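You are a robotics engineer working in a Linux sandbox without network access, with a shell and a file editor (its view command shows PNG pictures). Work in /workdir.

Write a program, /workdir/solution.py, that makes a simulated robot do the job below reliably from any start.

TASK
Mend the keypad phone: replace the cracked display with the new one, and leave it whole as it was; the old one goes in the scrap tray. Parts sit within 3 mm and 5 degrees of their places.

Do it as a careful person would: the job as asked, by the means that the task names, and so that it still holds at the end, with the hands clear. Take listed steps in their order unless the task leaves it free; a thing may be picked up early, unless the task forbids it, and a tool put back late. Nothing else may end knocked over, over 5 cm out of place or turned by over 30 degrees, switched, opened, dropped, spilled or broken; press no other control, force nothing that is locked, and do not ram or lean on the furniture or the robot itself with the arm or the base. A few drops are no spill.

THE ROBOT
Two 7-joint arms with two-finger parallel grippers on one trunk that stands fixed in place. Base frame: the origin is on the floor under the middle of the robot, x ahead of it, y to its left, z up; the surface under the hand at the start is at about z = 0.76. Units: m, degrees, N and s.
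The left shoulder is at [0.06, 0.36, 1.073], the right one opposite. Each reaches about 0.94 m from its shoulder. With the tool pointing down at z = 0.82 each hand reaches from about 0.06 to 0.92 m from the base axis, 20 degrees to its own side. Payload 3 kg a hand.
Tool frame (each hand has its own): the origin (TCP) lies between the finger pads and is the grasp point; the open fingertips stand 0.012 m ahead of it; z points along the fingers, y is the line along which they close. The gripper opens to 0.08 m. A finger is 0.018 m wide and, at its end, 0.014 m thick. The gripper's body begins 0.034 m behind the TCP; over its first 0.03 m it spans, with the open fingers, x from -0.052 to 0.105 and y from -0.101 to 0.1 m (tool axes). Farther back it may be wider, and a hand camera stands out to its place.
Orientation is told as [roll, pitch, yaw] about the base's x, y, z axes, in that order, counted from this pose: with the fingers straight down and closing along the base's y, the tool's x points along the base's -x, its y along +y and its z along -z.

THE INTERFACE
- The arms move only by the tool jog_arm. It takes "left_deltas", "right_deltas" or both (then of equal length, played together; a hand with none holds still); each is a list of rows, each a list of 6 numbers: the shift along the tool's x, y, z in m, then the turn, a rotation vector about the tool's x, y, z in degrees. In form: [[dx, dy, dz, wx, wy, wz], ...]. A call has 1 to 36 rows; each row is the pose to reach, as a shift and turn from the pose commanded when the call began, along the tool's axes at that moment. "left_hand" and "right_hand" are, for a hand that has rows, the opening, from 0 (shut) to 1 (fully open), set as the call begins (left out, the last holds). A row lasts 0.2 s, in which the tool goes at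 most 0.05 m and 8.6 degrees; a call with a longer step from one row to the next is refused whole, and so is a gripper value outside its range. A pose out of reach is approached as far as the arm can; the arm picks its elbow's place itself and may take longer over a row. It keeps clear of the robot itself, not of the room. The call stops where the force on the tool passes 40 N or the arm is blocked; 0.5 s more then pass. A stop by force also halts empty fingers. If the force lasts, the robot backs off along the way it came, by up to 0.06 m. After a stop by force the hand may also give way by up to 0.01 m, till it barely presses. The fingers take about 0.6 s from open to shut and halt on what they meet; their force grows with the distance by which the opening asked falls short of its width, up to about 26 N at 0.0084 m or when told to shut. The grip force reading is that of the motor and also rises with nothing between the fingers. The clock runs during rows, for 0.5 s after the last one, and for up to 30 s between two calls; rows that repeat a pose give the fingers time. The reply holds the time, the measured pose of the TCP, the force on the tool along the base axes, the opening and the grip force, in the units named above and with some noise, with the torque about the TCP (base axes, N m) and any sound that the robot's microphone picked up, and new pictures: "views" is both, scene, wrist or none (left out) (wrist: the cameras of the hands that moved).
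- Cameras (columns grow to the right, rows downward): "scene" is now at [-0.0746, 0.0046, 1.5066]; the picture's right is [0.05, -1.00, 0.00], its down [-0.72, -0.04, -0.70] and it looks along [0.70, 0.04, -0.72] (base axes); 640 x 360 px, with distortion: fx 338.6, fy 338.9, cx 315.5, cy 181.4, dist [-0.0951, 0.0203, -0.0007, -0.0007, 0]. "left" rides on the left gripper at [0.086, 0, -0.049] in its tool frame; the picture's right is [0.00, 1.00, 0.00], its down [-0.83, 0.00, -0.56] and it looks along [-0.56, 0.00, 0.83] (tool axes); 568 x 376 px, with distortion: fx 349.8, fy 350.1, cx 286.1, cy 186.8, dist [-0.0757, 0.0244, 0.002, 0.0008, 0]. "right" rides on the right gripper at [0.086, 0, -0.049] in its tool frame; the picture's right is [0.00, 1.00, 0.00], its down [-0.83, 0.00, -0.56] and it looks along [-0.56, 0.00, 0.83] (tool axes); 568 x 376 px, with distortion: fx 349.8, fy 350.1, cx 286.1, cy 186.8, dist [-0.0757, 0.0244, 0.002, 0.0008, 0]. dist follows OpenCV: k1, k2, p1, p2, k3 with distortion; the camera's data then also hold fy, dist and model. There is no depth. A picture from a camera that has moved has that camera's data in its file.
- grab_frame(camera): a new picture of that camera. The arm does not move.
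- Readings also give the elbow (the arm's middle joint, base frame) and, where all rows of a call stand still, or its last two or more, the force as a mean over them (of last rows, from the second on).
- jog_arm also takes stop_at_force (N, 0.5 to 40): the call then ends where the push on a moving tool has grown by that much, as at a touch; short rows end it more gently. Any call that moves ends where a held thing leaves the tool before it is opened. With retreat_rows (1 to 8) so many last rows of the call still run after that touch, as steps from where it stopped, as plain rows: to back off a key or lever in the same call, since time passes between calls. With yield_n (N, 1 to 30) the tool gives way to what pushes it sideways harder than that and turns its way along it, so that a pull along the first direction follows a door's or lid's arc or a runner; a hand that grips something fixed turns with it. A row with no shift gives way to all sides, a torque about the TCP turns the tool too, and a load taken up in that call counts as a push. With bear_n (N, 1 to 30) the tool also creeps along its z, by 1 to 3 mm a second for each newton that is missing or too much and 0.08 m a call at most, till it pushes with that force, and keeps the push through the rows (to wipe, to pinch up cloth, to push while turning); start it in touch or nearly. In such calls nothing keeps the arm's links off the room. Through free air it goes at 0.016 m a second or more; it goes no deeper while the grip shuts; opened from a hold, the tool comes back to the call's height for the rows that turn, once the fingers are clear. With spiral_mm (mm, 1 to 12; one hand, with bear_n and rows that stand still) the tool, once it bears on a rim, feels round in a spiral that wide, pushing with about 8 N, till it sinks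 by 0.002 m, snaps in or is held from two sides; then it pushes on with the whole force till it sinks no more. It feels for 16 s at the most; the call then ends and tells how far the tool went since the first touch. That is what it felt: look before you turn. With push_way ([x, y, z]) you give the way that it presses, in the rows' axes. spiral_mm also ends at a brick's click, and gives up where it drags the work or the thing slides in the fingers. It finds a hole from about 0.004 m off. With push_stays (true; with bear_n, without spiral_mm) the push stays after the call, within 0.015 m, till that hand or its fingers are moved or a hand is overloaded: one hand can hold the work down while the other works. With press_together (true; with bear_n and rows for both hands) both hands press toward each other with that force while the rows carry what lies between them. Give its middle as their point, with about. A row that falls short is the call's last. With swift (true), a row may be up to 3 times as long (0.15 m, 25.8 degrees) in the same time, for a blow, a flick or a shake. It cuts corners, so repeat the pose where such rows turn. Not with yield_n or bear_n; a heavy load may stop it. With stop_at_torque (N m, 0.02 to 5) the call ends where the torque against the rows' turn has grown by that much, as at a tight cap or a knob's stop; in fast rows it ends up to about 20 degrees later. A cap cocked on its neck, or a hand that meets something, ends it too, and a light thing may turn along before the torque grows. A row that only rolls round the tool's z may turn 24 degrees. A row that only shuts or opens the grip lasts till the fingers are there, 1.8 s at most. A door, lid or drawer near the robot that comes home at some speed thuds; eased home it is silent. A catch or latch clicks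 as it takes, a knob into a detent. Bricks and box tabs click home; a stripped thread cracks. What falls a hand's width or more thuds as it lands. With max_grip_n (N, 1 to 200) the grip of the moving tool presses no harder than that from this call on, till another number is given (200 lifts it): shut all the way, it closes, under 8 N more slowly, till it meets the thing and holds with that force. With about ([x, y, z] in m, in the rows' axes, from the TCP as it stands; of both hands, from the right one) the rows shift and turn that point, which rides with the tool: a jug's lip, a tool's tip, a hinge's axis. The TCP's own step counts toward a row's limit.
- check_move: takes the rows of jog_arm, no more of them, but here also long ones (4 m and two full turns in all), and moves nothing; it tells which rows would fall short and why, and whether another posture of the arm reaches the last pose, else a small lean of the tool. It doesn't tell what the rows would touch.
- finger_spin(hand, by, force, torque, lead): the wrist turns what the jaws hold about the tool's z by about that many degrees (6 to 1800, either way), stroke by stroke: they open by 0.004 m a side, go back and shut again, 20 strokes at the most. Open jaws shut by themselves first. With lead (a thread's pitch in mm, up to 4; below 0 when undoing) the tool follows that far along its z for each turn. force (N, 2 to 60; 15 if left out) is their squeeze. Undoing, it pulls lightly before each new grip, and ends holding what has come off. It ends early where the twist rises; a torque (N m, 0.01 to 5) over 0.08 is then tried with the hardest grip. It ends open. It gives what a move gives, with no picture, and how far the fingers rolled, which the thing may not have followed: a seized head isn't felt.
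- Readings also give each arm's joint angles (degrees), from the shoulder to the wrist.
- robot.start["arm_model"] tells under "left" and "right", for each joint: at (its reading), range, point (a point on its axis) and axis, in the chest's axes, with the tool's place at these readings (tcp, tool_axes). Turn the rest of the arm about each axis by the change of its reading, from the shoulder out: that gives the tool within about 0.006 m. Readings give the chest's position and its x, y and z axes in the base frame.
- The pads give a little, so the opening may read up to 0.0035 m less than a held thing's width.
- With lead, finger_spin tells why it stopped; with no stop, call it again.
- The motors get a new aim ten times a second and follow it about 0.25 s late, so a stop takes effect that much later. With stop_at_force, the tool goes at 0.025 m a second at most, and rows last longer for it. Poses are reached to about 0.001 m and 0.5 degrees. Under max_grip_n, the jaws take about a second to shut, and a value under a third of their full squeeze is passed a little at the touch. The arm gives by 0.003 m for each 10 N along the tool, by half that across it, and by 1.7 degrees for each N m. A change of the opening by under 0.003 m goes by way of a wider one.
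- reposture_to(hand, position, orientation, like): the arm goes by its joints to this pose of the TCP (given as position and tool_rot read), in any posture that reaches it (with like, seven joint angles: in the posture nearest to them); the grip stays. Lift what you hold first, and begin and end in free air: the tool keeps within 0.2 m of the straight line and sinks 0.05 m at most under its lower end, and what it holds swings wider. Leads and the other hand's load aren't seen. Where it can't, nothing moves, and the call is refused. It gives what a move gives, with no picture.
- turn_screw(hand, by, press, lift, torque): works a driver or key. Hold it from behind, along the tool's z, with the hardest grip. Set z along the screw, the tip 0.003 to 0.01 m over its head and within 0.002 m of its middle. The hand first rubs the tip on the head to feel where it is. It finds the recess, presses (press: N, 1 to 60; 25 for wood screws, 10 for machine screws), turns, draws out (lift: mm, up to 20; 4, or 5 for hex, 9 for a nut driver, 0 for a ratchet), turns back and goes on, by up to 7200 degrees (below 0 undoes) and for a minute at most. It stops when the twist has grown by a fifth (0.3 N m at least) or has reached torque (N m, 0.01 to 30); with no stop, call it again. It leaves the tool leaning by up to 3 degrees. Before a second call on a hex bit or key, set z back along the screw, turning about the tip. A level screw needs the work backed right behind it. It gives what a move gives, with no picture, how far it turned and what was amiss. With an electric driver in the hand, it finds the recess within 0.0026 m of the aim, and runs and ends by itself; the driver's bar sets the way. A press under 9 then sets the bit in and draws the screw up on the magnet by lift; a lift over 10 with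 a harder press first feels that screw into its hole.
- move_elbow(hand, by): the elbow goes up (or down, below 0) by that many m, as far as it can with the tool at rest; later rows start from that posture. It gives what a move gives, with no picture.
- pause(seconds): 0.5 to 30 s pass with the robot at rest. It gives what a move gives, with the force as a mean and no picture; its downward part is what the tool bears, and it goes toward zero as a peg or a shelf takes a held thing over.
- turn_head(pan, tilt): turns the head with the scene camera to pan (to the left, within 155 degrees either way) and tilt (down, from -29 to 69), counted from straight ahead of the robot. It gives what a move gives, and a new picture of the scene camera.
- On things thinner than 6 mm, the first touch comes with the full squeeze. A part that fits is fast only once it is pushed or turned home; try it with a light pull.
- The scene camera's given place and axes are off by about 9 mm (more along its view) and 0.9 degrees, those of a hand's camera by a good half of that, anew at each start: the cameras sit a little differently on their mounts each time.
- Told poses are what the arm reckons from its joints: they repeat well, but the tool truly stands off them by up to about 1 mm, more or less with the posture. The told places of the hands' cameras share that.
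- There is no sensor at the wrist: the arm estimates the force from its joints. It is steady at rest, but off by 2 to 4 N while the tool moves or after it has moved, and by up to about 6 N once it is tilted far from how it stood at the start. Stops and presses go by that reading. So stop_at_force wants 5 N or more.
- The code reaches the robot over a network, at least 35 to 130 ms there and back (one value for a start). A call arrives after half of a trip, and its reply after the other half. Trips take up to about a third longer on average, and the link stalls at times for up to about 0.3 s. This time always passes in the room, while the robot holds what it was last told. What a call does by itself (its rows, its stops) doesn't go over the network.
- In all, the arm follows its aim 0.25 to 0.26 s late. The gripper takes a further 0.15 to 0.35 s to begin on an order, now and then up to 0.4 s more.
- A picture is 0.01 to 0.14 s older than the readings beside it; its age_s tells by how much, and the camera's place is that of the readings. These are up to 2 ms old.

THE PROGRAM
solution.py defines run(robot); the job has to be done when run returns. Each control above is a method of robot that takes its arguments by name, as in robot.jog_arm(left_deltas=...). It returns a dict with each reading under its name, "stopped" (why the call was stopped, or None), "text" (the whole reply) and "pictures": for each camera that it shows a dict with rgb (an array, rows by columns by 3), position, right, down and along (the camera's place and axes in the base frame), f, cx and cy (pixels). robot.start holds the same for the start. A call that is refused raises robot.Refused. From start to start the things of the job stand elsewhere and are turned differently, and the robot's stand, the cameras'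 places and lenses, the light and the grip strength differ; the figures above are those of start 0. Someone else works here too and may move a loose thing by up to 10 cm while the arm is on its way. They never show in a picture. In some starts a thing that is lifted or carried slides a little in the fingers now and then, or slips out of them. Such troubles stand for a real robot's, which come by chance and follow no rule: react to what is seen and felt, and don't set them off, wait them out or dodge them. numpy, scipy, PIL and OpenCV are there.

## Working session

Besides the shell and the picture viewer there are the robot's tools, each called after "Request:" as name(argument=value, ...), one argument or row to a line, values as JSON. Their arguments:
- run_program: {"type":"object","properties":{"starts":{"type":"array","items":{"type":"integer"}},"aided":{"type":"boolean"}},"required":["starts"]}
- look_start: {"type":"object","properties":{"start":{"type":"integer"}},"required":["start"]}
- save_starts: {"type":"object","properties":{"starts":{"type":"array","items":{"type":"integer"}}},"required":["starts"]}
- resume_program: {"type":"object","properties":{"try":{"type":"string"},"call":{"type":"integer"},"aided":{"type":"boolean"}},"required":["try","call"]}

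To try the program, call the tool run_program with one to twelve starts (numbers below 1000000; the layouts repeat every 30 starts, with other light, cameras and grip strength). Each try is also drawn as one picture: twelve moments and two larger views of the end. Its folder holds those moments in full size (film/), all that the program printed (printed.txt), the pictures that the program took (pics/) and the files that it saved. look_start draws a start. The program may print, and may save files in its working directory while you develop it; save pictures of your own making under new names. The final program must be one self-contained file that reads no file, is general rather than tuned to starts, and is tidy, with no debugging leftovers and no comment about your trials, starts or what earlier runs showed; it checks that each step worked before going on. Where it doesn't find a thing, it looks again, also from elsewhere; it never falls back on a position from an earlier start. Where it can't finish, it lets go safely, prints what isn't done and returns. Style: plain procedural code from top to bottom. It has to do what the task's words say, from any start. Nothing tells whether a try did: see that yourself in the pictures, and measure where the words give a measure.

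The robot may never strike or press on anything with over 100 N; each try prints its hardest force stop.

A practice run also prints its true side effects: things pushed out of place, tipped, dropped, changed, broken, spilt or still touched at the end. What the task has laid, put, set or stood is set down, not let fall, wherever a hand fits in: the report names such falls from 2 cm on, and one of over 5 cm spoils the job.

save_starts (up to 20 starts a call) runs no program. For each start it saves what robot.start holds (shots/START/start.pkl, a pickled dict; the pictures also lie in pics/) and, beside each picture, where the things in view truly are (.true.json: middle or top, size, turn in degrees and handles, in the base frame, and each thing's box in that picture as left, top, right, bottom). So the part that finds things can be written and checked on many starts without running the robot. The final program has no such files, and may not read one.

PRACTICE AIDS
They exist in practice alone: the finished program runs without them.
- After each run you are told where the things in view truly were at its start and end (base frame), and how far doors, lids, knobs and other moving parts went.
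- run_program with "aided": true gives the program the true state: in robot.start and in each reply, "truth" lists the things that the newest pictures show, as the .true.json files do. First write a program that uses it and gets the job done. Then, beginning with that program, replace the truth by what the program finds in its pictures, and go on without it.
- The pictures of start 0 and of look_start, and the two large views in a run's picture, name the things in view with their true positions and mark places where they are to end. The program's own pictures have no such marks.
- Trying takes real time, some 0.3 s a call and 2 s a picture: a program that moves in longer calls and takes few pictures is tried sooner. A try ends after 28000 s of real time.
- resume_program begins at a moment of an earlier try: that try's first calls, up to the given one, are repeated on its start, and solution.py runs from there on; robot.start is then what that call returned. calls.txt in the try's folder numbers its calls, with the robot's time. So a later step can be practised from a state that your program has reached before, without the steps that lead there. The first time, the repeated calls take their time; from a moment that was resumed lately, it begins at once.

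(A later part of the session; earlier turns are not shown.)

```bash
cd /workdir && cut -c1-200 runs/012_start0/trace.txt
```

```text
[6 t7.7 p2]   mount left [3.9, 0.1, -10.4, 0.1, -0.1, -0.2] True
[10 t12.7 p4]   mount right [-1.1, 4.5, 4.2, 0.1, 0.1, -0.0] True
[15 t20.4 p7]   holder [689.2, 144.0, 760.1, 0.0, 0.0, 0.1] TRUE [690.0, 145.0, 789.0] yaw 0.0 tilt 0 mount [3.9, -0.1, -10.4, -0.0, -0.2, -0.2]
[21 t31.4 p10]   anywhere tray [578.5, -144.3, 760.1, 1.3, -0.2, 13.3] [0.92, 0.89, 0.76, 0.73] TRUE [578.0, -143.0, 760.0] yaw 13.0 tilt 0
[23 t35.0 p11]   near tray [578.6, -142.5, 759.6, -0.1, 0.2, 13.2] [0.92, 0.92, 0.4] TRUE [578.0, -143.0, 760.0] yaw 13.0 tilt 0
[25 t38.2 p12]   anywhere new display [591.9, 27.7, 771.9, 0.0, -0.3, -33.2] [0.98, 0.58, 0.56, 0.0] TRUE [592.0, 28.0, 773.0] yaw -33.0 tilt 0
[27 t41.2 p13]   near new display [591.3, 27.5, 772.5, -0.0, -0.1, -33.2] [0.98, 0.98] TRUE [592.0, 28.0, 773.0] yaw -33.0 tilt 0
[27 t41.2 p13]   spots {'cracked display': [-0.165, -0.01], 'new display': [-0.165, -0.01], 'bezel': [-0.16, 0.08], 'keypad': [-0.16, 0.16], 'front shell': [-0.155, 0.245], 'torch bumper': [-0.145, 0.
[27 t41.2 p13] ===== plain bumper bench
[29 t45.6 p14]   near plain bumper [627.6, 144.8, 784.4, -0.0, -0.1, 0.3] [0.83, 0.83] TRUE [628.0, 145.0, 785.0] yaw 0.0 tilt 0
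[32 t48.8 p15]   near plain bumper [627.7, 144.9, 784.4, -0.1, 0.1, 0.3] [0.93, 0.93] TRUE [628.0, 145.0, 785.0] yaw 0.0 tilt 0
[35 t53.5 p15]    * bring/bring/pick  ['heard: pop']
[37 t55.4 p16]   held plain bumper [-0.4, -0.1, -17.7, -0.4, -1.1, -0.5] [0.95, 0.95] at [626.8, 144.9, 806.9, -0.3, -1.0, 0.1] TRUE [627.0, 145.0, 808.0] yaw 0.0 tilt 0
[39 t60.8 p17]   held plain bumper [-0.1, -0.2, -17.7, -0.4, -3.4, -0.5] [0.88, 0.88, 0.71] at [494.4, 483.4, 773.1, -0.1, -2.5, -0.0] TRUE [495.0, 484.0, 774.0] yaw 0.0 tilt 1
[40 t63.1 p17]   lower plain bumper -0.5
[43 t66.8 p18]   near plain bumper [493.2, 481.9, 759.4, -0.0, -0.1, -0.7] [0.85, 0.85] TRUE [494.0, 482.0, 760.0] yaw -1.0 tilt 0
[43 t66.8 p18] done: plain bumper to its bench
[43 t66.8 p18] ===== torch bumper bench
[45 t71.7 p19]   near torch bumper [750.3, 144.7, 784.3, -0.0, -0.0, 0.2] [0.86, 0.86] TRUE [751.0, 145.0, 785.0] yaw 0.0 tilt 0
[48 t74.9 p20]   near torch bumper [750.4, 144.9, 784.2, -0.1, 0.1, 0.3] [0.97, 0.97] TRUE [751.0, 145.0, 785.0] yaw 0.0 tilt 0
[50 t77.8 p20]    * bring/bring/pick  ['heard: pop']
[52 t79.7 p21]   held torch bumper [-0.3, -0.1, -18.3, -0.1, 0.2, -0.1] [0.92, 0.91, 0.53] at [750.4, 144.7, 806.8, -0.2, 0.2, 0.2] TRUE [750.0, 145.0, 808.0] yaw 0.0 tilt 0
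[54 t86.1 p22]   held torch bumper [-0.3, -0.1, -18.3, -0.1, 0.2, -0.1] [0.94, 0.84, 0.57] at [543.8, 484.4, 774.4, 0.1, 0.3, 0.1] TRUE [544.0, 484.0, 775.0] yaw 0.0 tilt 0
[55 t89.0 p22]   lower torch bumper -0.6
[58 t92.6 p23]   near torch bumper [544.0, 484.4, 759.1, -0.0, 0.1, 0.2] [0.92, 0.92, 0.92] TRUE [544.0, 485.0, 760.0] yaw 0.0 tilt 0
[58 t92.6 p23] done: torch bumper to its bench
[58 t92.6 p23] ===== front shell bench
[60 t97.2 p24]   near front shell [689.1, 144.8, 788.5, -0.1, -0.0, 0.1] [0.96, 0.96, 0.71, 0.32] TRUE [690.0, 145.0, 789.0] yaw 0.0 tilt 0
[63 t100.4 p25]   near front shell [689.1, 144.9, 788.5, -0.0, -0.0, 0.0] [0.87, 0.87, 0.87] TRUE [690.0, 145.0, 789.0] yaw 0.0 tilt 0
[66 t104.0 p25]    * bring/bring/pick  ['heard: pop']
[68 t105.8 p26]   held front shell [-0.1, -0.0, -13.3, -0.0, 0.1, 0.0] [0.84, 0.84, 0.39, 0.17] at [688.6, 144.4, 807.6, -0.1, 0.1, 0.0] TRUE [690.0, 144.0, 808.0] yaw 0.0 tilt 0
[70 t110.8 p27]   held front shell [-0.1, -0.0, -13.4, -0.2, 0.2, 0.0] [0.93, 0.92, 0.92, 0.92] at [533.9, 389.1, 774.7, -0.0, 0.2, -0.1] TRUE [535.0, 389.0, 775.0] yaw 0.0 tilt 0
[71 t113.5 p27]   lower front shell -0.6
[74 t116.9 p28]   near front shell [534.2, 388.5, 759.8, -0.0, 0.1, -0.1] [0.94, 0.94, 0.94, 0.94] TRUE [535.0, 389.0, 760.0] yaw 0.0 tilt 0
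[74 t116.9 p28] done: front shell to its bench
[74 t116.9 p28] ===== keypad bench
[76 t121.1 p29]   near keypad [659.8, 145.0, 789.5, 0.0, 0.0, 0.2] [0.78, 0.73] TRUE [660.0, 145.0, 791.0] yaw 0.0 tilt 0
[79 t124.3 p30]   near keypad [659.3, 144.9, 790.3, -0.1, -0.0, -0.1] [0.76, 0.76] TRUE [660.0, 145.0, 791.0] yaw 0.0 tilt 0
[84 t129.6 p31]   held keypad [-0.4, -0.1, -14.2, -0.3, 0.3, -0.2] [0.77, 0.77, 0.53, 0.42] at [659.1, 144.7, 803.4, -0.3, 0.3, -0.1] TRUE [659.0, 145.0, 804.0] yaw 0.0 tilt 0
[86 t133.7 p32]   held keypad [-0.3, -0.1, -14.2, -0.3, -0.0, -0.0] [0.82, 0.82, 0.63, 0.57] at [529.2, 303.6, 774.4, 0.1, -0.0, 0.5] TRUE [529.0, 304.0, 774.0] yaw 0.0 tilt 0
[87 t136.4 p32]   lower keypad -0.2
[90 t140.2 p33]   near keypad [529.7, 303.4, 759.2, 0.0, -0.0, 0.2] [0.84, 0.84, 0.84] TRUE [530.0, 304.0, 760.0] yaw 0.0 tilt 0
[90 t140.2 p33] done: keypad to its bench
[90 t140.2 p33] ===== bezel bench
[92 t144.0 p34]   near bezel [715.3, 144.7, 791.4, -0.1, 0.0, -0.0] [0.99, 0.99] TRUE [716.0, 145.0, 792.0] yaw 0.0 tilt 0
[95 t147.2 p35]   near bezel [715.3, 144.8, 791.2, -0.1, 0.0, 0.0] [0.88, 0.88] TRUE [716.0, 145.0, 792.0] yaw 0.0 tilt 0
[100 t152.5 p36]   held bezel [-0.1, -0.0, -12.8, -0.3, 0.2, -0.1] [0.84, 0.84, 0.55, 0.53] at [715.0, 144.8, 805.4, -0.3, 0.2, 0.0] TRUE [716.0, 145.0, 806.0] yaw 0.0 tilt 0
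[102 t156.4 p37]   held bezel [0.1, -0.0, -12.9, -0.3, 0.2, -0.1] [0.93, 0.93, 0.93, 0.45] at [529.6, 224.2, 773.3, -0.2, 0.2, 0.0] TRUE [530.0, 224.0, 774.0] yaw 0.0 tilt 0
[103 t159.0 p37]   lower bezel -0.7
[106 t162.4 p38]   near bezel [529.3, 223.9, 759.4, -0.0, 0.0, 0.0] [0.99, 0.99] TRUE [529.0, 224.0, 760.0] yaw 0.0 tilt 0
[106 t162.4 p38] done: bezel to its bench
[106 t162.4 p38] ===== cracked display tray
[108 t165.8 p39]   near cracked display [714.9, 144.4, 789.9, -0.1, 0.2, -0.1] [0.96, 0.96, 0.52] TRUE [716.0, 144.0, 791.0] yaw 0.0 tilt 0
[111 t169.0 p40]   near cracked display [715.0, 144.3, 790.1, -0.2, 0.1, -0.0] [0.96, 0.96] TRUE [716.0, 144.0, 791.0] yaw 0.0 tilt 0
[115 t173.8 p41]   held cracked display [-0.6, -0.1, -14.0, -0.3, 0.4, 0.0] [0.75, 0.75, 0.73, 0.38] at [714.7, 143.6, 812.2, -0.3, 0.2, 0.0] TRUE [716.0, 144.0, 813.0] yaw 0.0 tilt 0
[117 t178.3 p42]   held cracked display [-0.2, -0.0, -13.7, -0.3, -1.0, -0.0] [0.84, 0.83, 0.83, 0.36] at [577.7, -141.9, 786.5, -0.2, -1.2, 13.1] TRUE [578.0, -142.0, 787.0] yaw 13.0 tilt 0
[117 t178.3 p42]   near tray [578.9, -142.2, 759.5, -0.0, 0.2, 13.3] [0.9, 0.9, 0.27] TRUE [578.0, -143.0, 760.0] yaw 13.0 tilt 0
[119 t182.2 p42]   lower cracked display 0.3
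[122 t185.8 p43]   near cracked display [578.6, -142.0, 763.3, -0.0, 0.1, 13.1] [0.91, 0.91] TRUE [579.0, -142.0, 764.0] yaw 13.0 tilt 0
[122 t185.8 p43]   near tray [578.2, -142.3, 759.7, -0.0, 0.1, 13.3] [0.9, 0.9, 0.43] TRUE [579.0, -143.0, 760.0] yaw 13.0 tilt 0
[122 t185.8 p43] done: cracked display to its tray
[122 t185.8 p43] ===== new display seat
[124 t189.9 p44]   near new display [591.1, 28.2, 772.9, -0.0, -0.0, -33.2] [0.84, 0.84, 0.84] TRUE [592.0, 28.0, 773.0] yaw -33.0 tilt 0
[127 t193.4 p45]   near new display [591.1, 28.6, 772.7, -0.1, 0.0, -33.2] [0.96, 0.96] TRUE [592.0, 28.0, 773.0] yaw -33.0 tilt 0
[132 t198.9 p46]   held new display [-0.1, -0.1, -13.0, -0.4, -0.1, -0.1] [0.97, 0.97, 0.97, 0.97] at [590.8, 28.8, 795.3, -0.2, 0.0, -33.2] TRUE [592.0, 28.0, 795.0] yaw -33.0 tilt 0
[134 t202.3 p47]   held new display [-0.0, -0.1, -13.1, -0.4, -0.1, -0.1] [0.78, 0.78, 0.77, 0.77] at [715.5, 144.1, 798.9, 0.1, -0.0, -0.5] TRUE [716.0, 144.0, 799.0] yaw 0.0 tilt 0
[141 t209.4 p47]   lower new display 0.7
[144 t212.2 p48]   held new display [-0.1, -0.1, -13.1, -0.4, -0.1, -0.1] [0.91, 0.91, 0.91, 0.91] at [715.0, 144.5, 790.8, -0.4, -0.1, -0.0] TRUE [716.0, 144.0, 791.0] yaw 0.0 tilt 0
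[144 t212.2 p48]    new display offered at 0, 0: height 0.000721918671665045, off [ 0.1  0.3  0.7 -0.2 -0.2  0. ] []
[146 t214.2 p49]   held new display [-0.0, -0.1, -13.1, -0.4, -0.2, -0.1] [0.77, 0.77, 0.77, 0.77] at [714.9, 144.3, 798.4, -0.4, -0.2, -0.0] TRUE [716.0, 144.0, 799.0] yaw 0.0 tilt 0
[153 t221.0 p49]   lower new display 1.1
[156 t224.1 p50]   held new display [-0.1, -0.1, -13.1, -0.4, -0.1, -0.1] [0.91, 0.91, 0.91, 0.91] at [715.1, 144.2, 790.7, -0.4, -0.1, -0.0] TRUE [716.0, 144.0, 791.0] yaw 0.0 tilt 0
[156 t224.1 p50]    new display offered at 0, 0: height 0.0011243309529892498, off [ 0.1 -0.   0.7 -0.2 -0.2  0. ] []
[159 t227.7 p51]   near new display [715.5, 144.4, 789.9, -0.1, 0.1, 0.1] [0.99, 0.99, 0.54] TRUE [716.0, 145.0, 791.0] yaw 0.0 tilt 0
[159 t227.7 p51] done: new display to its seat
[159 t227.7 p51] ===== bezel seat
[161 t231.5 p52]   near bezel [529.1, 223.9, 759.4, -0.1, -0.0, 0.1] [0.99, 0.99] TRUE [529.0, 224.0, 760.0] yaw 0.0 tilt 0
[164 t234.9 p53]   near bezel [529.3, 224.2, 759.5, -0.2, 0.0, 0.1] [0.99, 0.99] TRUE [529.0, 224.0, 760.0] yaw 0.0 tilt 0
[169 t240.2 p54]   held bezel [0.2, -0.0, -13.2, -0.2, -0.1, -0.1] [0.92, 0.92, 0.92, 0.45] at [529.0, 224.7, 772.7, -0.2, -0.1, 0.0] TRUE [529.0, 224.0, 773.0] yaw 0.0 tilt 0
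[171 t244.2 p55]   held bezel [0.2, -0.1, -13.2, -0.2, -0.1, -0.0] [0.87, 0.87, 0.64, 0.51] at [715.0, 144.6, 801.9, -0.2, -0.1, 0.1] TRUE [715.0, 144.0, 802.0] yaw 0.0 tilt 0
[174 t248.1 p55]   lower bezel 0.2
[177 t250.9 p56]   held bezel [0.2, -0.0, -13.2, -0.2, -0.1, -0.1] [0.94, 0.94, 0.94, 0.57] at [716.1, 144.2, 791.4, 0.2, -0.0, -0.5] TRUE [716.0, 144.0, 792.0] yaw 0.0 tilt 0
[177 t250.9 p56]    bezel offered at 0, 0: height 0.00021951969232092416, off [ 0.8 -0.5  0.1  0.3 -0.  -0.5] []
[180 t254.2 p57]   near bezel [715.9, 143.8, 791.5, -0.0, 0.0, -0.4] [0.99, 0.99] TRUE [716.0, 144.0, 792.0] yaw 0.0 tilt 0
[180 t254.2 p57] done: bezel to its seat
[180 t254.2 p57] ===== keypad seat
[182 t258.1 p58]   near keypad [529.7, 303.4, 758.8, 0.0, -0.0, 0.1] [0.84, 0.84, 0.84] TRUE [530.0, 304.0, 760.0] yaw 0.0 tilt 0
[185 t261.4 p59]   near keypad [529.6, 303.5, 759.6, -0.0, -0.1, 0.1] [0.85, 0.84, 0.84] TRUE [530.0, 304.0, 760.0] yaw 0.0 tilt 0
[189 t266.0 p60]   held keypad [-0.1, -0.1, -13.5, -0.2, 0.1, -0.1] [0.83, 0.83, 0.62, 0.58] at [529.2, 303.4, 773.5, -0.1, -0.0, -0.1] TRUE [530.0, 303.0, 774.0] yaw 0.0 tilt 0
[191 t270.2 p61]   held keypad [0.1, -0.1, -13.7, -0.4, 0.2, -0.3] [0.81, 0.81, 0.55, 0.53] at [660.3, 144.8, 802.2, -0.3, 0.1, -0.3] TRUE [660.0, 145.0, 803.0] yaw 0.0 tilt 0
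[194 t274.1 p61]   lower keypad 0.2
[197 t276.9 p62]   held keypad [0.2, -0.2, -13.8, -0.6, 0.1, -0.3] [0.76, 0.76, 0.76, 0.57] at [659.5, 145.0, 790.3, -0.5, 0.0, -0.3] TRUE [659.0, 145.0, 791.0] yaw 0.0 tilt 0
[197 t276.9 p62]    keypad offered at 0, 0: height 0.0001976395569129874, off [ 0.2  0.1  0.1 -0.4  0.  -0.2] []
[200 t280.2 p63]   near keypad [659.3, 145.0, 789.6, -0.0, -0.0, 0.1] [0.73, 0.73, 0.73] TRUE [659.0, 145.0, 791.0] yaw 0.0 tilt 0
[200 t280.2 p63] done: keypad to its seat
[200 t280.2 p63] ===== front shell seat
[202 t284.8 p64]   near front shell [534.2, 388.6, 759.8, -0.0, 0.1, -0.1] [0.96, 0.96, 0.96, 0.96] TRUE [535.0, 389.0, 760.0] yaw 0.0 tilt 0
[205 t288.2 p65]   near front shell [534.1, 388.9, 759.3, -0.1, -0.0, -0.1] [0.92, 0.92, 0.92, 0.92] TRUE [535.0, 389.0, 760.0] yaw 0.0 tilt 0
[209 t293.1 p66]   held front shell [0.2, -0.1, -14.1, -0.1, 0.3, -0.0] [0.93, 0.93, 0.93, 0.92] at [534.4, 388.5, 773.2, -0.2, 0.1, -0.1] TRUE [535.0, 388.0, 774.0] yaw 0.0 tilt 0
[211 t298.1 p67]   held front shell [0.3, -0.1, -14.0, -0.1, 0.1, 0.0] [0.83, 0.83, 0.43, 0.19] at [689.4, 144.7, 805.5, -0.2, -0.1, -0.1] TRUE [690.0, 145.0, 806.0] yaw 0.0 tilt 0
[214 t302.6 p67]    * bring/bring/fit/lower stopped in row 11 (left hand): the force on the tool changed by as much as was asked; the commanded pose now l ['heard: snap']
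[214 t302.6 p67]   lower front shell -0.0
[217 t305.6 p68]   held front shell [0.3, -0.1, -14.1, -0.1, 0.1, -0.0] [0.75, 0.75, 0.47, 0.19] at [689.1, 145.0, 788.4, -0.2, -0.1, -0.0] TRUE [690.0, 145.0, 789.0] yaw 0.0 tilt 0
[217 t305.6 p68]    front shell offered at 0, 0: height -1.600969013360043e-05, off [ 0.   0.  -0.1 -0.2 -0.1 -0. ] ['heard: snap']
[220 t309.2 p69]   near front shell [689.2, 144.8, 788.6, -0.0, -0.1, -0.0] [0.9, 0.9, 0.9, 0.3] TRUE [690.0, 145.0, 789.0] yaw 0.0 tilt 0
[220 t309.2 p69] done: front shell to its seat
[220 t309.2 p69] ===== torch bumper seat
[222 t314.0 p70]   near torch bumper [544.0, 484.0, 759.0, -0.1, 0.0, 0.2] [0.94, 0.94] TRUE [544.0, 485.0, 760.0] yaw 0.0 tilt 0
[225 t317.4 p71]   near torch bumper [544.2, 484.5, 759.3, -0.1, 0.1, 0.4] [0.96, 0.96] TRUE [544.0, 485.0, 760.0] yaw 0.0 tilt 0
[230 t322.7 p72]   held torch bumper [0.0, -0.2, -17.8, -0.6, 0.0, 0.1] [0.96, 0.96, 0.56] at [544.4, 484.4, 773.9, -0.5, 0.2, 0.7] TRUE [544.0, 485.0, 774.0] yaw 0.0 tilt 1
[232 t329.1 p73]   held torch bumper [-0.0, -0.2, -17.8, -0.7, 0.0, -0.1] [0.94, 0.94, 0.49] at [749.3, 144.4, 806.4, -0.3, -0.1, 0.1] TRUE [749.0, 144.0, 807.0] yaw 0.0 tilt 0
[235 t334.4 p73]    * bring/bring/fit/lower stopped in row 14 (left hand): the force on the tool changed by as much as was asked; the commanded pose now l ['heard: snap']
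[235 t334.4 p73]   lower torch bumper -0.2
[238 t337.5 p74]   held torch bumper [0.0, -0.2, -17.9, -0.8, 0.1, -0.2] [0.96, 0.95, 0.76] at [750.6, 144.9, 783.9, -0.2, 0.2, 0.4] TRUE [751.0, 145.0, 785.0] yaw 0.0 tilt 0
[238 t337.5 p74]    torch bumper offered at 0, 0: height -0.00016748120589682447, off [ 0.2  0.  -0.3 -0.1  0.1  0.1] ['heard: snap']
[241 t341.2 p75]   near torch bumper [750.1, 144.6, 784.2, -0.0, 0.0, 0.4] [0.85, 0.85] TRUE [751.0, 145.0, 785.0] yaw 0.0 tilt 0
[241 t341.2 p75] done: torch bumper to its seat
[241 t341.2 p75] ===== plain bumper seat
[243 t345.9 p76]   near plain bumper [492.9, 482.0, 759.4, -0.1, -0.1, -0.7] [0.9, 0.89] TRUE [494.0, 482.0, 760.0] yaw -1.0 tilt 0
[246 t349.3 p77]   near plain bumper [493.1, 482.5, 759.4, -0.1, -0.0, -0.7] [0.92, 0.92] TRUE [494.0, 482.0, 760.0] yaw -1.0 tilt 0
[251 t354.6 p78]   held plain bumper [-0.1, -0.1, -17.3, -0.1, -3.1, 0.0] [0.87, 0.86, 0.67] at [493.7, 482.2, 773.9, -0.0, -3.3, -0.5] TRUE [494.0, 482.0, 775.0] yaw -1.0 tilt 0
[253 t360.2 p79]   held plain bumper [-0.4, -0.1, -17.3, -0.2, -0.2, -0.0] [0.88, 0.87, 0.74] at [627.0, 144.5, 806.8, -0.3, 2.9, 0.2] TRUE [628.0, 144.0, 807.0] yaw 0.0 tilt 3
[256 t365.5 p79]    * bring/bring/fit/lower stopped in row 14 (left hand): the force on the tool changed by as much as was asked; the commanded pose now l ['heard: snap']
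[256 t365.5 p79]   lower plain bumper 0.0
[259 t368.5 p80]   held plain bumper [-0.4, 0.0, -17.3, 0.0, 0.6, -0.4] [0.89, 0.89, 0.74] at [627.4, 145.0, 784.3, -0.3, 0.6, -0.2] TRUE [628.0, 145.0, 785.0] yaw 0.0 tilt 0
[259 t368.5 p80]    plain bumper offered at 0, 0: height 2.1789103340497107e-06, off [-0.4  0.1 -0.  -0.2  0.5 -0.5] ['heard: snap']
[262 t372.1 p81]   near plain bumper [627.7, 144.8, 784.2, -0.0, -0.1, 0.1] [0.93, 0.93] TRUE [628.0, 145.0, 785.0] yaw 0.0 tilt 0
[262 t372.1 p81] done: plain bumper to its seat
```

```bash
cd /workdir && cut -c1-200 runs/012_start2/trace.txt | head -40
```

```text
[6 t8.4 p2]   mount left [2.0, -2.7, 2.0, 0.2, 0.1, 0.5] True
[10 t13.8 p4]   mount right [0.6, -4.5, 4.5, 0.0, 0.2, 0.2] True
[15 t22.2 p7]   holder [740.5, 144.6, 760.9, 0.0, 0.0, -0.1] TRUE [740.0, 145.0, 789.0] yaw 0.0 tilt 0 mount [2.1, -2.6, 2.0, 0.3, 0.1, 0.5]
[21 t33.6 p10]   anywhere tray [626.8, -135.8, 759.4, 1.0, -0.7, 4.2] [0.91, 0.71, 0.71, 0.69] TRUE [626.0, -134.0, 760.0] yaw 4.0 tilt 0
[23 t37.4 p11]   near tray [626.3, -133.7, 760.5, -0.0, 0.2, 4.1] [0.9, 0.9, 0.41] TRUE [626.0, -134.0, 760.0] yaw 4.0 tilt 0
[25 t40.5 p12]   anywhere new display [664.4, 50.4, 772.0, -0.1, -0.6, 17.0] [0.99, 0.98, 0.5, 0.0] TRUE [664.0, 50.0, 773.0] yaw 17.0 tilt 0
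[27 t43.9 p13]   near new display [663.8, 50.1, 773.2, 0.0, -0.1, 17.0] [0.98, 0.98] TRUE [664.0, 50.0, 773.0] yaw 17.0 tilt 0
[27 t43.9 p13]   spots {'cracked display': [-0.165, -0.01], 'new display': [-0.165, -0.01], 'bezel': [-0.16, 0.08], 'keypad': [-0.16, 0.16], 'front shell': [-0.155, 0.245], 'torch bumper': [-0.145, 0.
[27 t43.9 p13] ===== plain bumper bench
[29 t47.0 p14]   near plain bumper [677.9, 144.9, 785.2, 0.0, 0.0, -0.0] [0.92, 0.88] TRUE [678.0, 145.0, 785.0] yaw 0.0 tilt 0
[32 t50.4 p15]   near plain bumper [678.1, 144.7, 785.0, -0.0, -0.1, -0.2] [0.96, 0.95] TRUE [678.0, 145.0, 785.0] yaw 0.0 tilt 0
[35 t54.2 p15]    * bring/bring/pick  ['heard: pop']
[37 t56.2 p16]   held plain bumper [-0.3, 0.0, -17.9, -0.1, -0.8, -0.1] [0.92, 0.92, 0.58] at [677.4, 144.4, 808.3, -0.1, -0.8, -0.1] TRUE [677.0, 145.0, 808.0] yaw 0.0 tilt 0
[39 t61.8 p17]   held plain bumper [0.0, 0.0, -18.0, -0.1, -3.5, -0.0] [0.88, 0.88, 0.78] at [547.3, 484.9, 774.5, 0.2, -2.7, -0.1] TRUE [547.0, 485.0, 775.0] yaw 0.0 tilt 1
[40 t64.3 p17]   lower plain bumper -0.3
[43 t68.2 p18]   near plain bumper [545.9, 485.1, 760.3, -0.0, -0.1, -0.3] [0.92, 0.92] TRUE [546.0, 485.0, 760.0] yaw 0.0 tilt 0
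[43 t68.2 p18] done: plain bumper to its bench
[43 t68.2 p18] ===== torch bumper bench
[45 t73.1 p19]   near torch bumper [800.7, 144.7, 784.9, -0.0, -0.0, -0.2] [0.8, 0.8] TRUE [801.0, 145.0, 785.0] yaw 0.0 tilt 0
[48 t76.5 p20]   near torch bumper None [0.41, 0.41] TRUE [801.0, 145.0, 785.0] yaw 0.0 tilt 0
[51 t80.4 p21]   anywhere torch bumper [800.4, 144.8, 785.5, -0.2, -0.5, -0.6] [0.83, 0.75, 0.45, 0.45] TRUE [801.0, 145.0, 785.0] yaw 0.0 tilt 0
[53 t83.6 p22]   near torch bumper [801.1, 144.7, 785.3, 0.2, -3.3, -0.1] [0.87, 0.87, 0.87] TRUE [801.0, 145.0, 785.0] yaw 0.0 tilt 0
[53 t83.6 p22] torch bumper: it was moved while the hand came down
[55 t86.5 p23]   near torch bumper [800.7, 144.8, 785.1, -0.0, -0.0, -0.1] [0.8, 0.79] TRUE [801.0, 145.0, 785.0] yaw 0.0 tilt 0
[58 t89.9 p24]   near torch bumper None [0.46, 0.46] TRUE [801.0, 145.0, 785.0] yaw 0.0 tilt 0
[61 t93.8 p25]   anywhere torch bumper [800.4, 144.6, 785.5, 0.0, -1.2, -0.3] [0.84, 0.74, 0.64, 0.48] TRUE [801.0, 145.0, 785.0] yaw 0.0 tilt 0
[63 t97.1 p26]   near torch bumper [801.2, 144.8, 785.1, 0.5, -3.2, 0.1] [0.9, 0.89, 0.89] TRUE [801.0, 145.0, 785.0] yaw 0.0 tilt 0
[63 t97.1 p26] torch bumper: it was moved while the hand came down
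[65 t99.8 p27]   near torch bumper [800.7, 144.8, 785.1, -0.0, -0.0, -0.1] [0.79, 0.79] TRUE [801.0, 145.0, 785.0] yaw 0.0 tilt 0
[68 t103.2 p28]   near torch bumper None [0.46, 0.46] TRUE [801.0, 145.0, 785.0] yaw 0.0 tilt 0
[71 t106.9 p29]   anywhere torch bumper [800.7, 144.6, 785.5, -0.3, -1.3, -0.5] [0.85, 0.74, 0.74, 0.49] TRUE [801.0, 145.0, 785.0] yaw 0.0 tilt 0
[73 t110.1 p30]   near torch bumper [801.2, 144.8, 785.1, 0.3, -3.1, -0.0] [0.89, 0.89] TRUE [801.0, 145.0, 785.0] yaw 0.0 tilt 0
[73 t110.1 p30] torch bumper: it was moved while the hand came down
[75 t113.0 p31]   near torch bumper [800.6, 144.8, 785.1, -0.1, -0.0, -0.2] [0.8, 0.8] TRUE [801.0, 145.0, 785.0] yaw 0.0 tilt 0
[78 t116.5 p32]   near torch bumper None [0.46, 0.46] TRUE [801.0, 145.0, 785.0] yaw 0.0 tilt 0
[81 t120.2 p33]   anywhere torch bumper [800.5, 144.7, 785.9, -0.0, -1.4, -0.3] [0.87, 0.82, 0.74, 0.47] TRUE [801.0, 145.0, 785.0] yaw 0.0 tilt 0
[83 t123.4 p34]   near torch bumper [800.7, 144.8, 785.1, -0.0, -0.0, -0.2] [0.9, 0.9, 0.89] TRUE [801.0, 145.0, 785.0] yaw 0.0 tilt 0
[83 t123.4 p34] torch bumper: it was moved while the hand came down
[85 t126.3 p35]   near torch bumper [800.7, 144.7, 785.1, -0.1, -0.0, -0.2] [0.8, 0.8] TRUE [801.0, 145.0, 785.0] yaw 0.0 tilt 0
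[88 t129.7 p36]   near torch bumper None [0.44, 0.44] TRUE [801.0, 145.0, 785.0] yaw 0.0 tilt 0
```

```bash
cd /workdir && cat mk.sh && wc -l dev/vis.py dev/job.py dev/tail.py && cat dev/vis.py
```

```text
#!/bin/bash
# builds solution.py; "final" leaves the development logging out
if [ "$1" = final ]; then cat dev/vis.py dev/job.py > solution.py; else cat dev/vis.py dev/job.py dev/tail.py $1 > solution.py; fi
python3 -m py_compile solution.py
  377 dev/vis.py
  589 dev/job.py
   67 dev/tail.py
 1033 total
"""Replaces the cracked display of a keypad phone.

The left hand takes the phone apart from the top down and lays the parts on bare bench, puts the
cracked display in the scrap tray, fits the new one and puts the parts back in reverse order. The
right hand helps where the left one does not reach. Things are found, on the bench and between the
fingers, by laying models of their edges on the pictures of the hand cameras.

Lengths are in metres (those of the shapes in mm) and angles in degrees. A thing's own axes start
in the middle of its foot: x runs along the phone toward the torch, y across it, z up.
"""
from itertools import product
from types import SimpleNamespace

import cv2
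import numpy as np
from numpy.linalg import inv, norm
from scipy.spatial.transform import Rotation

# ------------------------------------------------------------------ poses


def pose(x=0.0, y=0.0, z=0.0, roll=0.0, pitch=0.0, yaw=0.0):
    """A 4 x 4 pose from a place and turns about x, y and z."""
    matrix = np.eye(4)
    matrix[:3, :3] = Rotation.from_euler("xyz", [roll, pitch, yaw], degrees=True).as_matrix()
    matrix[:3, 3] = x, y, z
    return matrix


def angles(place):
    """Roll, pitch and yaw of a pose."""
    return Rotation.from_matrix(place[:3, :3]).as_euler("xyz", degrees=True)


def tilt(place):
    return np.degrees(np.arccos(np.clip(place[2, 2], -1, 1)))


def shifted(place, x=0.0, y=0.0, z=0.0):
    """The pose moved along the base's axes."""
    return pose(x, y, z) @ place


def apply(place, points):
    return np.asarray(points) @ place[:3, :3].T + place[:3, 3]


def change(start, end):
    """The shift and the rotation vector that lead from one pose to another, in the first one's axes."""
    step = inv(start) @ end
    return np.r_[step[:3, 3], Rotation.from_matrix(step[:3, :3]).as_rotvec(degrees=True)]


def between(start, end, part):
    step, partly = change(start, end) * part, np.eye(4)
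    partly[:3, 3], partly[:3, :3] = step[:3], Rotation.from_rotvec(step[3:], degrees=True).as_matrix()
    return start @ partly


def apart(one, other):
    return norm(one[:3, 3] - other[:3, 3])


def span(half, step):
    """Evenly spaced numbers from -half to half."""
    count = int(round(half / step))
    return np.arange(-count, count + 1) * step


def grid(*axes):
    return np.stack(np.meshgrid(*axes, indexing="ij"), -1).reshape(-1, len(axes))


DOWN = pose(pitch=180)  # the tool with its fingers straight down

# ------------------------------------------------------------------ shapes

# Mixes of red, green and blue in which a surface stands out from what lies beside it.
COLOURS = {"light": (0, 0.5, 0.5), "dark": (0, -0.5, -0.5), "orange": (0.7, 0, -0.7),
           "green": (-0.8, 1.6, -0.8), "blue": (-0.6, 0, 0.6), "red": (0.8, -0.4, -0.4)}
MIXES = np.array(list(COLOURS.values()), np.float32)
FACES = {"near": (0, 0), "far": (0, 1), "right": (1, 0), "left": (1, 1), "foot": (2, 0), "top": (2, 1)}
ALL = " ".join(FACES)


def borders(box, colour, faces=ALL, sides=ALL, outline=False):
    """Edges round some faces of a box (x0, x1, y0, y1, z0, z1).

    An outline edge counts only where the shape is seen against its background.
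    """
    box = np.reshape(box, (3, 2)) / 1000
    edges = []
    for face, side in product(faces.split(), sides.split()):
        (axis, end), (side_axis, side_end) = FACES[face], FACES[side]
        if side_axis != axis:
            ends = box.T.copy()
            ends[:, axis], ends[:, side_axis] = box[axis, end], box[side_axis, side_end]
            normal, outward = np.eye(3)[axis] * (2 * end - 1), np.eye(3)[side_axis] * (2 * side_end - 1)
            edges.append((*ends, normal, outward, list(COLOURS).index(colour), outline))
    return edges


def shape(outlined=(), colour=None, plain=(), marks=(), rounding=0.0, spacing=2.0):
    """A thing made of boxes, with points along the outline of some of them and along its marks."""
    edges = list(marks) + [edge for box in outlined for edge in borders(box, colour, outline=True)]
    rows = []
    for start, end, *rest in edges:
        length = 1000 * norm(end - start)
        usable = length - 2 * rounding if rest[-1] else length
        for distance in np.linspace(-usable / 2, usable / 2, max(int(usable / spacing), 0) + 2)[1:-1]:
            rows.append((start + (0.5 + distance / length) * (end - start), *rest))
    points, normals, outwards, mixes, outlines = map(np.array, zip(*rows))
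    solids = np.reshape([*outlined, *plain], (-1, 3, 2)) / 1000
    return SimpleNamespace(points=points, normals=normals, outwards=outwards, mixes=mixes, outlines=outlines,
                           solids=solids, low=solids[:, :, 0].min(0), high=solids[:, :, 1].max(0))


def both_sides(x0, x1, y0, y1, z0, z1):
    return [(x0, x1, y0, y1, z0, z1), (x0, x1, -y1, -y0, z0, z1)]


def make_shapes():
    shapes = {}
    shapes["holder"] = shape(
        [(-86, 84.6, -42.2, 42.2, 0, 8.7), (-11.5, 11.5, -64.8, 64.8, 0, 2.3)], "blue",
        plain=[(-82, 82, -30, 30, 8, 24), (-64, 64, -25.5, 25.5, 20, 31.7), (-104, -80, -5, 5, 10, 21)],
        rounding=6, spacing=3)

    shapes["plain bumper"] = shape(
        [(-5.5, 5.5, -29.3, 29.3, 14.8, 16.4), (-5.5, -3.5, -29.3, 29.3, 0, 16.4),
         *both_sides(-5.5, 5.5, 27.7, 29.3, 0, 16.4)], "orange",
        marks=borders((-5.5, 5.5, -29.3, 29.3, 0, 14.2), "orange", "near", "top"), spacing=1.5)

    lamp = (-2.8, 4.1, -11.9, 11.9, 16.4, 18.7)
    shapes["torch bumper"] = shape(
        [(-6.9, 6.9, -29.4, 29.4, 14.8, 16.4), (4.9, 6.9, -29.4, 29.4, 0, 16.4),
         *both_sides(-6.9, 6.9, 27.8, 29.4, 0, 16.4)], "orange", plain=[lamp],
        marks=borders(lamp, "light", "top", "left right far") + borders(lamp, "light", "near", "foot")
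        + borders((-6.9, 6.9, -27.8, 27.8, 14.8, 16.4), "orange", "near", "foot"), spacing=1.5)

    shapes["front shell"] = shape(
        [(-64.6, -55, -26.8, 26.8, 7.5, 10.5), (-4.2, 2.2, -26.8, 26.8, 7.5, 10.5),
         (49.1, 64.6, -26.8, 26.8, 7.5, 10.5), (-64.6, -63, -26.8, 26.8, 0, 10.5), (63, 64.6, -26.8, 26.8, 0, 10.5),
         *both_sides(-64.6, 2.2, 21, 26.8, 7.5, 10.5), *both_sides(-4.2, 64.6, 17.9, 26.8, 7.5, 10.5),
         *both_sides(-64.6, 64.6, 25.3, 26.8, 0, 10.5)], "green", rounding=8, spacing=3)

    keys = [(x - 4.8, x + 4.8, y - 6, y + 6, 0, 9.5) for x, y in grid(np.arange(5) * 9.71 - 20, span(13.4, 13.4))]
    shapes["keypad"] = shape(
        [(-27.1, 27.1, -21.7, 21.7, 0, 2.4)], "light", plain=[(-24.8, 23.6, -19.4, 19.4, 0, 9.5)],
        marks=[edge for key in keys for edge in borders(key, "light", "top", "left right far")],
        rounding=2, spacing=2.5)

    frame, tab = (-27.7, 27.7, -21.8, 21.8, 0, 4.1), (-36.2, -28.7, -12.1, 12.1, 0, 0.3)
    shapes["bezel"] = shape(
        plain=[tab, (-27.7, -23.3, -21.8, 21.8, 0, 4.1), (22.4, 27.7, -21.8, 21.8, 0, 4.1),
               *both_sides(-27.7, 27.7, 17, 21.8, 3.4, 4.1)],
        marks=borders(frame, "light", "top", "left right far") + borders(tab, "light", "top", "left right near")
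        + borders((-23.3, 22.4, -17, 17, 0, 4.1), "dark", "top"))

    body = (-26.1, 26.1, -19.7, 19.7, 0, 4.8)
    shapes["cracked display"] = shapes["new display"] = shape(
        plain=[body], marks=borders((-25.5, 25.2, -19.3, 19.3, 0, 4.8), "dark", "top")
        + borders(body, "light", "near", "left right foot")
        + borders((-25.5, -21.9, -5.5, 5.5, 0, 4.8), "orange", "top"), spacing=1.5)

    shapes["tray"] = shape(
        [(-49.6, 49.6, -54.8, 54.8, 0, 4), (-49.6, -47, -54.8, 54.8, 0, 19), (47, 49.6, -54.8, 54.8, 0, 19),
         *both_sides(-49.6, 49.6, 52, 54.8, 0, 19)], "red", rounding=11, spacing=4)
    return shapes


SHAPES = make_shapes()


def fingertips(gap):
    """The white stripes on the fingertips, in the tool's axes."""
    stripes = both_sides(-9, 9.1, 500 * gap + 9.4, 500 * gap + 14.3, -5.5, 9.9)
    return shape(plain=stripes, spacing=0.8,
                 marks=[edge for stripe in stripes for edge in borders(stripe, "light", "far", "left right top")])


def fingers(gap):
    """The solid parts of the fingers, in the tool's axes."""
    return np.reshape(both_sides(-9.5, 9.5, 500 * gap + 1.5, 500 * gap + 15, -40, 10)
                      + both_sides(-9.5, 9.5, 500 * gap + 8, 500 * gap + 30, -40, -6), (-1, 3, 2)) / 1000


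def crossing(eye, points, solids):
    """Where the ray from the eye through each point first meets a solid: 1 at the point, inf if never."""
    reach = (solids - eye[:, None]).T[..., None] / ((points - eye).T[:, None] + 1e-12)
    enter, leave = np.minimum(*reach).max(0), np.maximum(*reach).min(0)
    return np.where((enter < leave) & (leave > 0), enter, np.inf).min(0)


# ------------------------------------------------------------------ pictures


def make_view(picture, camera, screens=()):
    """A picture with its camera's pose and the solids, as (place, boxes), that may hide things in it."""
    return SimpleNamespace(image=cv2.GaussianBlur(picture["rgb"].astype(np.float32), (0, 0), 0.7),
                           lens=[float(picture[key]) for key in ("f", "fy", "cx", "cy")],
                           dist=[float(k) for k in picture["dist"]], camera=camera, screens=list(screens), maps={})


def told_camera(picture):
    camera = np.eye(4)
    camera[:3] = np.column_stack([picture[key] for key in ("right", "down", "along", "position")])
    return camera


def project(view, x, y, z):
    """Column and row of points that are given along the camera's axes."""
    (fx, fy, cx, cy), (k1, k2, p1, p2, k3) = view.lens, view.dist
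    z = np.maximum(z, 0.005)
    x, y = x / z, y / z
    r2 = np.minimum(x * x + y * y, 2)
    scale = 1 + r2 * (k1 + r2 * (k2 + r2 * k3)) + 2 * (p1 * y + p2 * x)
    return fx * (x * scale + p2 * r2) + cx, fy * (y * scale + p1 * r2) + cy


def pixels(view, place, points):
    """Where the points of a thing at this place lie in the picture."""
    return np.stack(project(view, *np.moveaxis(apply(inv(view.camera) @ place, points), -1, 0)), -1)


def sample(image, spots):
    spots = spots.astype(np.float32)
    return cv2.remap(image, spots[..., 0], spots[..., 1], cv2.INTER_LINEAR, borderMode=cv2.BORDER_REPLICATE)


def in_sight(view, place, points):
    """Which points are in the picture and not hidden."""
    spots = pixels(view, place, points)
    seen = ((spots > 3) & (spots < np.array(view.image.shape[1::-1]) - 4)).all(1)
    for screen, solids in view.screens:
        to_screen = inv(screen)
        seen &= crossing((to_screen @ view.camera)[:3, 3], apply(to_screen @ place, points), solids) > 1
    return seen


def facing(view, model, place):
    """Indices of the points whose edges the thing itself shows to the camera."""
    eye = (inv(place) @ view.camera)[:3, 3]
    to_eye = eye - model.points
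    index = np.flatnonzero(((to_eye * model.normals).sum(1) > 0)
                           & ~(model.outlines & ((to_eye * model.outwards).sum(1) > 0)))
    outlines = model.outlines[index]
    outside = model.points[index] + 0.0004 * (model.normals[index] + model.outwards[index] * outlines[:, None])
    meets = crossing(eye, outside, model.solids)
    return index[np.where(outlines, np.isinf(meets), meets > 1)]


def edge_pixels(view, model, place, index):
    """The pixels of some of a model's points, and the way out of their faces in the picture."""
    spots = pixels(view, place, model.points[index])
    ahead = model.points[index] + 0.0005 * np.cross(model.normals[index], model.outwards[index])
    along = pixels(view, place, ahead) - spots
    return spots, along[:, ::-1] * (-1, 1) / (norm(along, axis=1, keepdims=True) + 1e-9)


def nearest_edges(view, mixes, spots, outs, window):
    """How far outward a matching edge lies from each spot (px), and how clear it is (0 to 1)."""
    if len(spots) == 0:
        return np.zeros(0), np.zeros(0)
    steps = span(window + 1, 0.5)
    lines = spots[:, None] + steps[:, None] * outs[:, None]
    aside = (outs[:, ::-1] * (-1, 1))[:, None]
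    colours = sum(sample(view.image, lines + shift * aside) for shift in (-1.5, 0, 1.5)) / 3
    profile = np.einsum("nsc,nc->ns", colours, MIXES[mixes])
    fall = profile[:, :-2] - profile[:, 2:]
    before, here, after = fall[:, :-2], fall[:, 1:-1], fall[:, 2:]
    peak = (here > 1) & (here >= before) & (here > after)
    offsets = peak * (steps[2:-2] + 0.25 * (after - before) / np.maximum(2 * here - before - after, 1e-6))
    clear = peak * here / (np.abs(here) + 6)
    best = np.arange(len(spots)), np.argmax(clear * np.exp(-0.5 * (offsets / window) ** 2), 1)
    return offsets[best], clear[best]


def align(scene, spread, windows=(5, 4, 3, 2, 2)):
    """Finds the numbers, each within about its spread of 0, that lay the models' edges on the pictures'.

    scene(numbers) lists (view, model, place). Also gives, for each of these, the share of its
    points that met an edge.
    """
    spread = np.array(spread, float)
    guess, units = np.zeros(len(spread)), np.eye(len(spread))
    for window in windows:
        nudged = [scene((guess + 0.01 * unit) * spread) for unit in units]
        found, counts = [], []
        for k, (view, model, place) in enumerate(scene(guess * spread)):
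            shown = facing(view, model, place)
            index = shown[in_sight(view, place, model.points[shown])]
            spots, outs = edge_pixels(view, model, place, index)
            slope = [((pixels(other[k][0], other[k][2], model.points[index]) - spots) * outs).sum(1) / 0.01
                     for other in nudged]
            found.append((*nearest_edges(view, model.mixes[index], spots, outs, window), np.transpose(slope)))
            counts.append(max(len(index), len(shown) / 2, 20))
        miss, clear, slope = map(np.concatenate, zip(*found))
        step = np.zeros(len(guess))
        for width in (window, window / 2, window / 4, window / 4):
            trust = clear / (1 + ((miss - slope @ step) / width) ** 2) ** 2
            step = np.linalg.solve(slope.T * trust @ slope + units, slope.T @ (trust * miss) - guess)
        guess += step
    shares = [np.sum(np.minimum(2 * clear, 1) * np.exp(-0.5 * (miss - slope @ step) ** 2)) / count
              for (miss, clear, slope), count in zip(found, counts)]
    return guess * spread, shares


def edge_maps(view, mix, slack):
    """For each of 16 directions, how clearly the colour falls off that way within slack pixels."""
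    if (mix, slack) not in view.maps:
        level = view.image @ MIXES[mix]
        across, down = (cv2.Sobel(level, cv2.CV_32F, *order, scale=-1 / 8) for order in ((1, 0), (0, 1)))
        steep = np.hypot(across, down) + 1e-6
        clear = 255 * steep ** 2 / (steep ** 2 + 16)
        disc = cv2.getStructuringElement(cv2.MORPH_ELLIPSE, (2 * slack + 1,) * 2)
        maps = np.zeros((16, *level.shape), np.uint8)
        for k, way in enumerate(np.arange(16) * np.pi / 8):
            agree = np.clip((float(np.cos(way)) * across + float(np.sin(way)) * down) / steep * 7 - 5.8, 0, 1)
            near = cv2.GaussianBlur(cv2.dilate(clear * agree, disc), (0, 0), slack / 2)
            maps[k, 1:-1, 1:-1] = near[1:-1, 1:-1]
        view.maps[mix, slack] = maps
    return view.maps[mix, slack]


def likely_places(view, model, middles, turns, slack, count):
    """Tries every turn at every place and gives the poses that match best, the best one first."""
    mixes = np.unique(model.mixes)
    maps = np.concatenate([edge_maps(view, mix, slack) for mix in mixes])
    height, width = maps.shape[1:]
    to_camera = inv(view.camera)
    tiles = np.unique(((middles - middles.min(0)) // (0.08, 0.08, 0.06)) @ (10000, 100, 1), return_inverse=True)[1]
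    found = []
    for tile in (middles[tiles == k] for k in range(tiles.max() + 1)):
        origins = apply(to_camera, tile).astype(np.float32)
        for turn in turns:
            place = shifted(turn, *tile.mean(0))
            index = facing(view, model, place)
            if len(index) < 10:
                continue
            index = index[np.linspace(0, len(index) - 1, min(len(index), 64)).astype(int)]
            outs = edge_pixels(view, model, place, index)[1]
            ways = np.round(np.arctan2(outs[:, 1], outs[:, 0]) * 8 / np.pi).astype(int) % 16
            offsets = (model.points[index] @ (to_camera @ turn)[:3, :3].T).astype(np.float32)
            columns, rows = project(view, *(origins.T[:, :, None] + offsets.T[:, None]))
            scores = maps[16 * np.searchsorted(mixes, model.mixes[index]) + ways,
                          np.clip(rows + 0.5, 0, height - 1).astype(int),
                          np.clip(columns + 0.5, 0, width - 1).astype(int)].mean(1)
            found.append((scores.max(), shifted(turn, *tile[scores.argmax()])))
    places = []
    for _, place in sorted(found, key=lambda entry: -entry[0]):
        if all(apart(place, other) > 0.004 or norm(change(place, other)[3:]) > 16 for other in places):
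            places.append(place)
            if len(places) == count:
                break
    return places


def best_fit(view, model, places, spread):
    """Fits the model from each of these poses. Gives (share, pose) for each, the best one first."""
    fits = []
    for place in places:
        numbers, shares = align(lambda numbers: [(view, model, place @ pose(*numbers))], spread)
        fits.append((shares[0], place @ pose(*numbers)))
    return sorted(fits, key=lambda fit: -fit[0])


def shows_cracks(view, place):
    """Whether thin white lines cross the glass of the display at this place."""
    xs, ys = span(0.018, 0.0004), span(0.015, 0.0004)
    points = grid(xs, ys, [0.0048])
    glass = sample(view.image[..., 1], pixels(view, place, points).reshape(len(xs), len(ys), 2))
    lines = cv2.morphologyEx(glass, cv2.MORPH_TOPHAT, np.ones((9, 9))).ravel() > 20
    seen = in_sight(view, place, points)
    return lines[seen].sum() > 0.04 * seen.sum()
```

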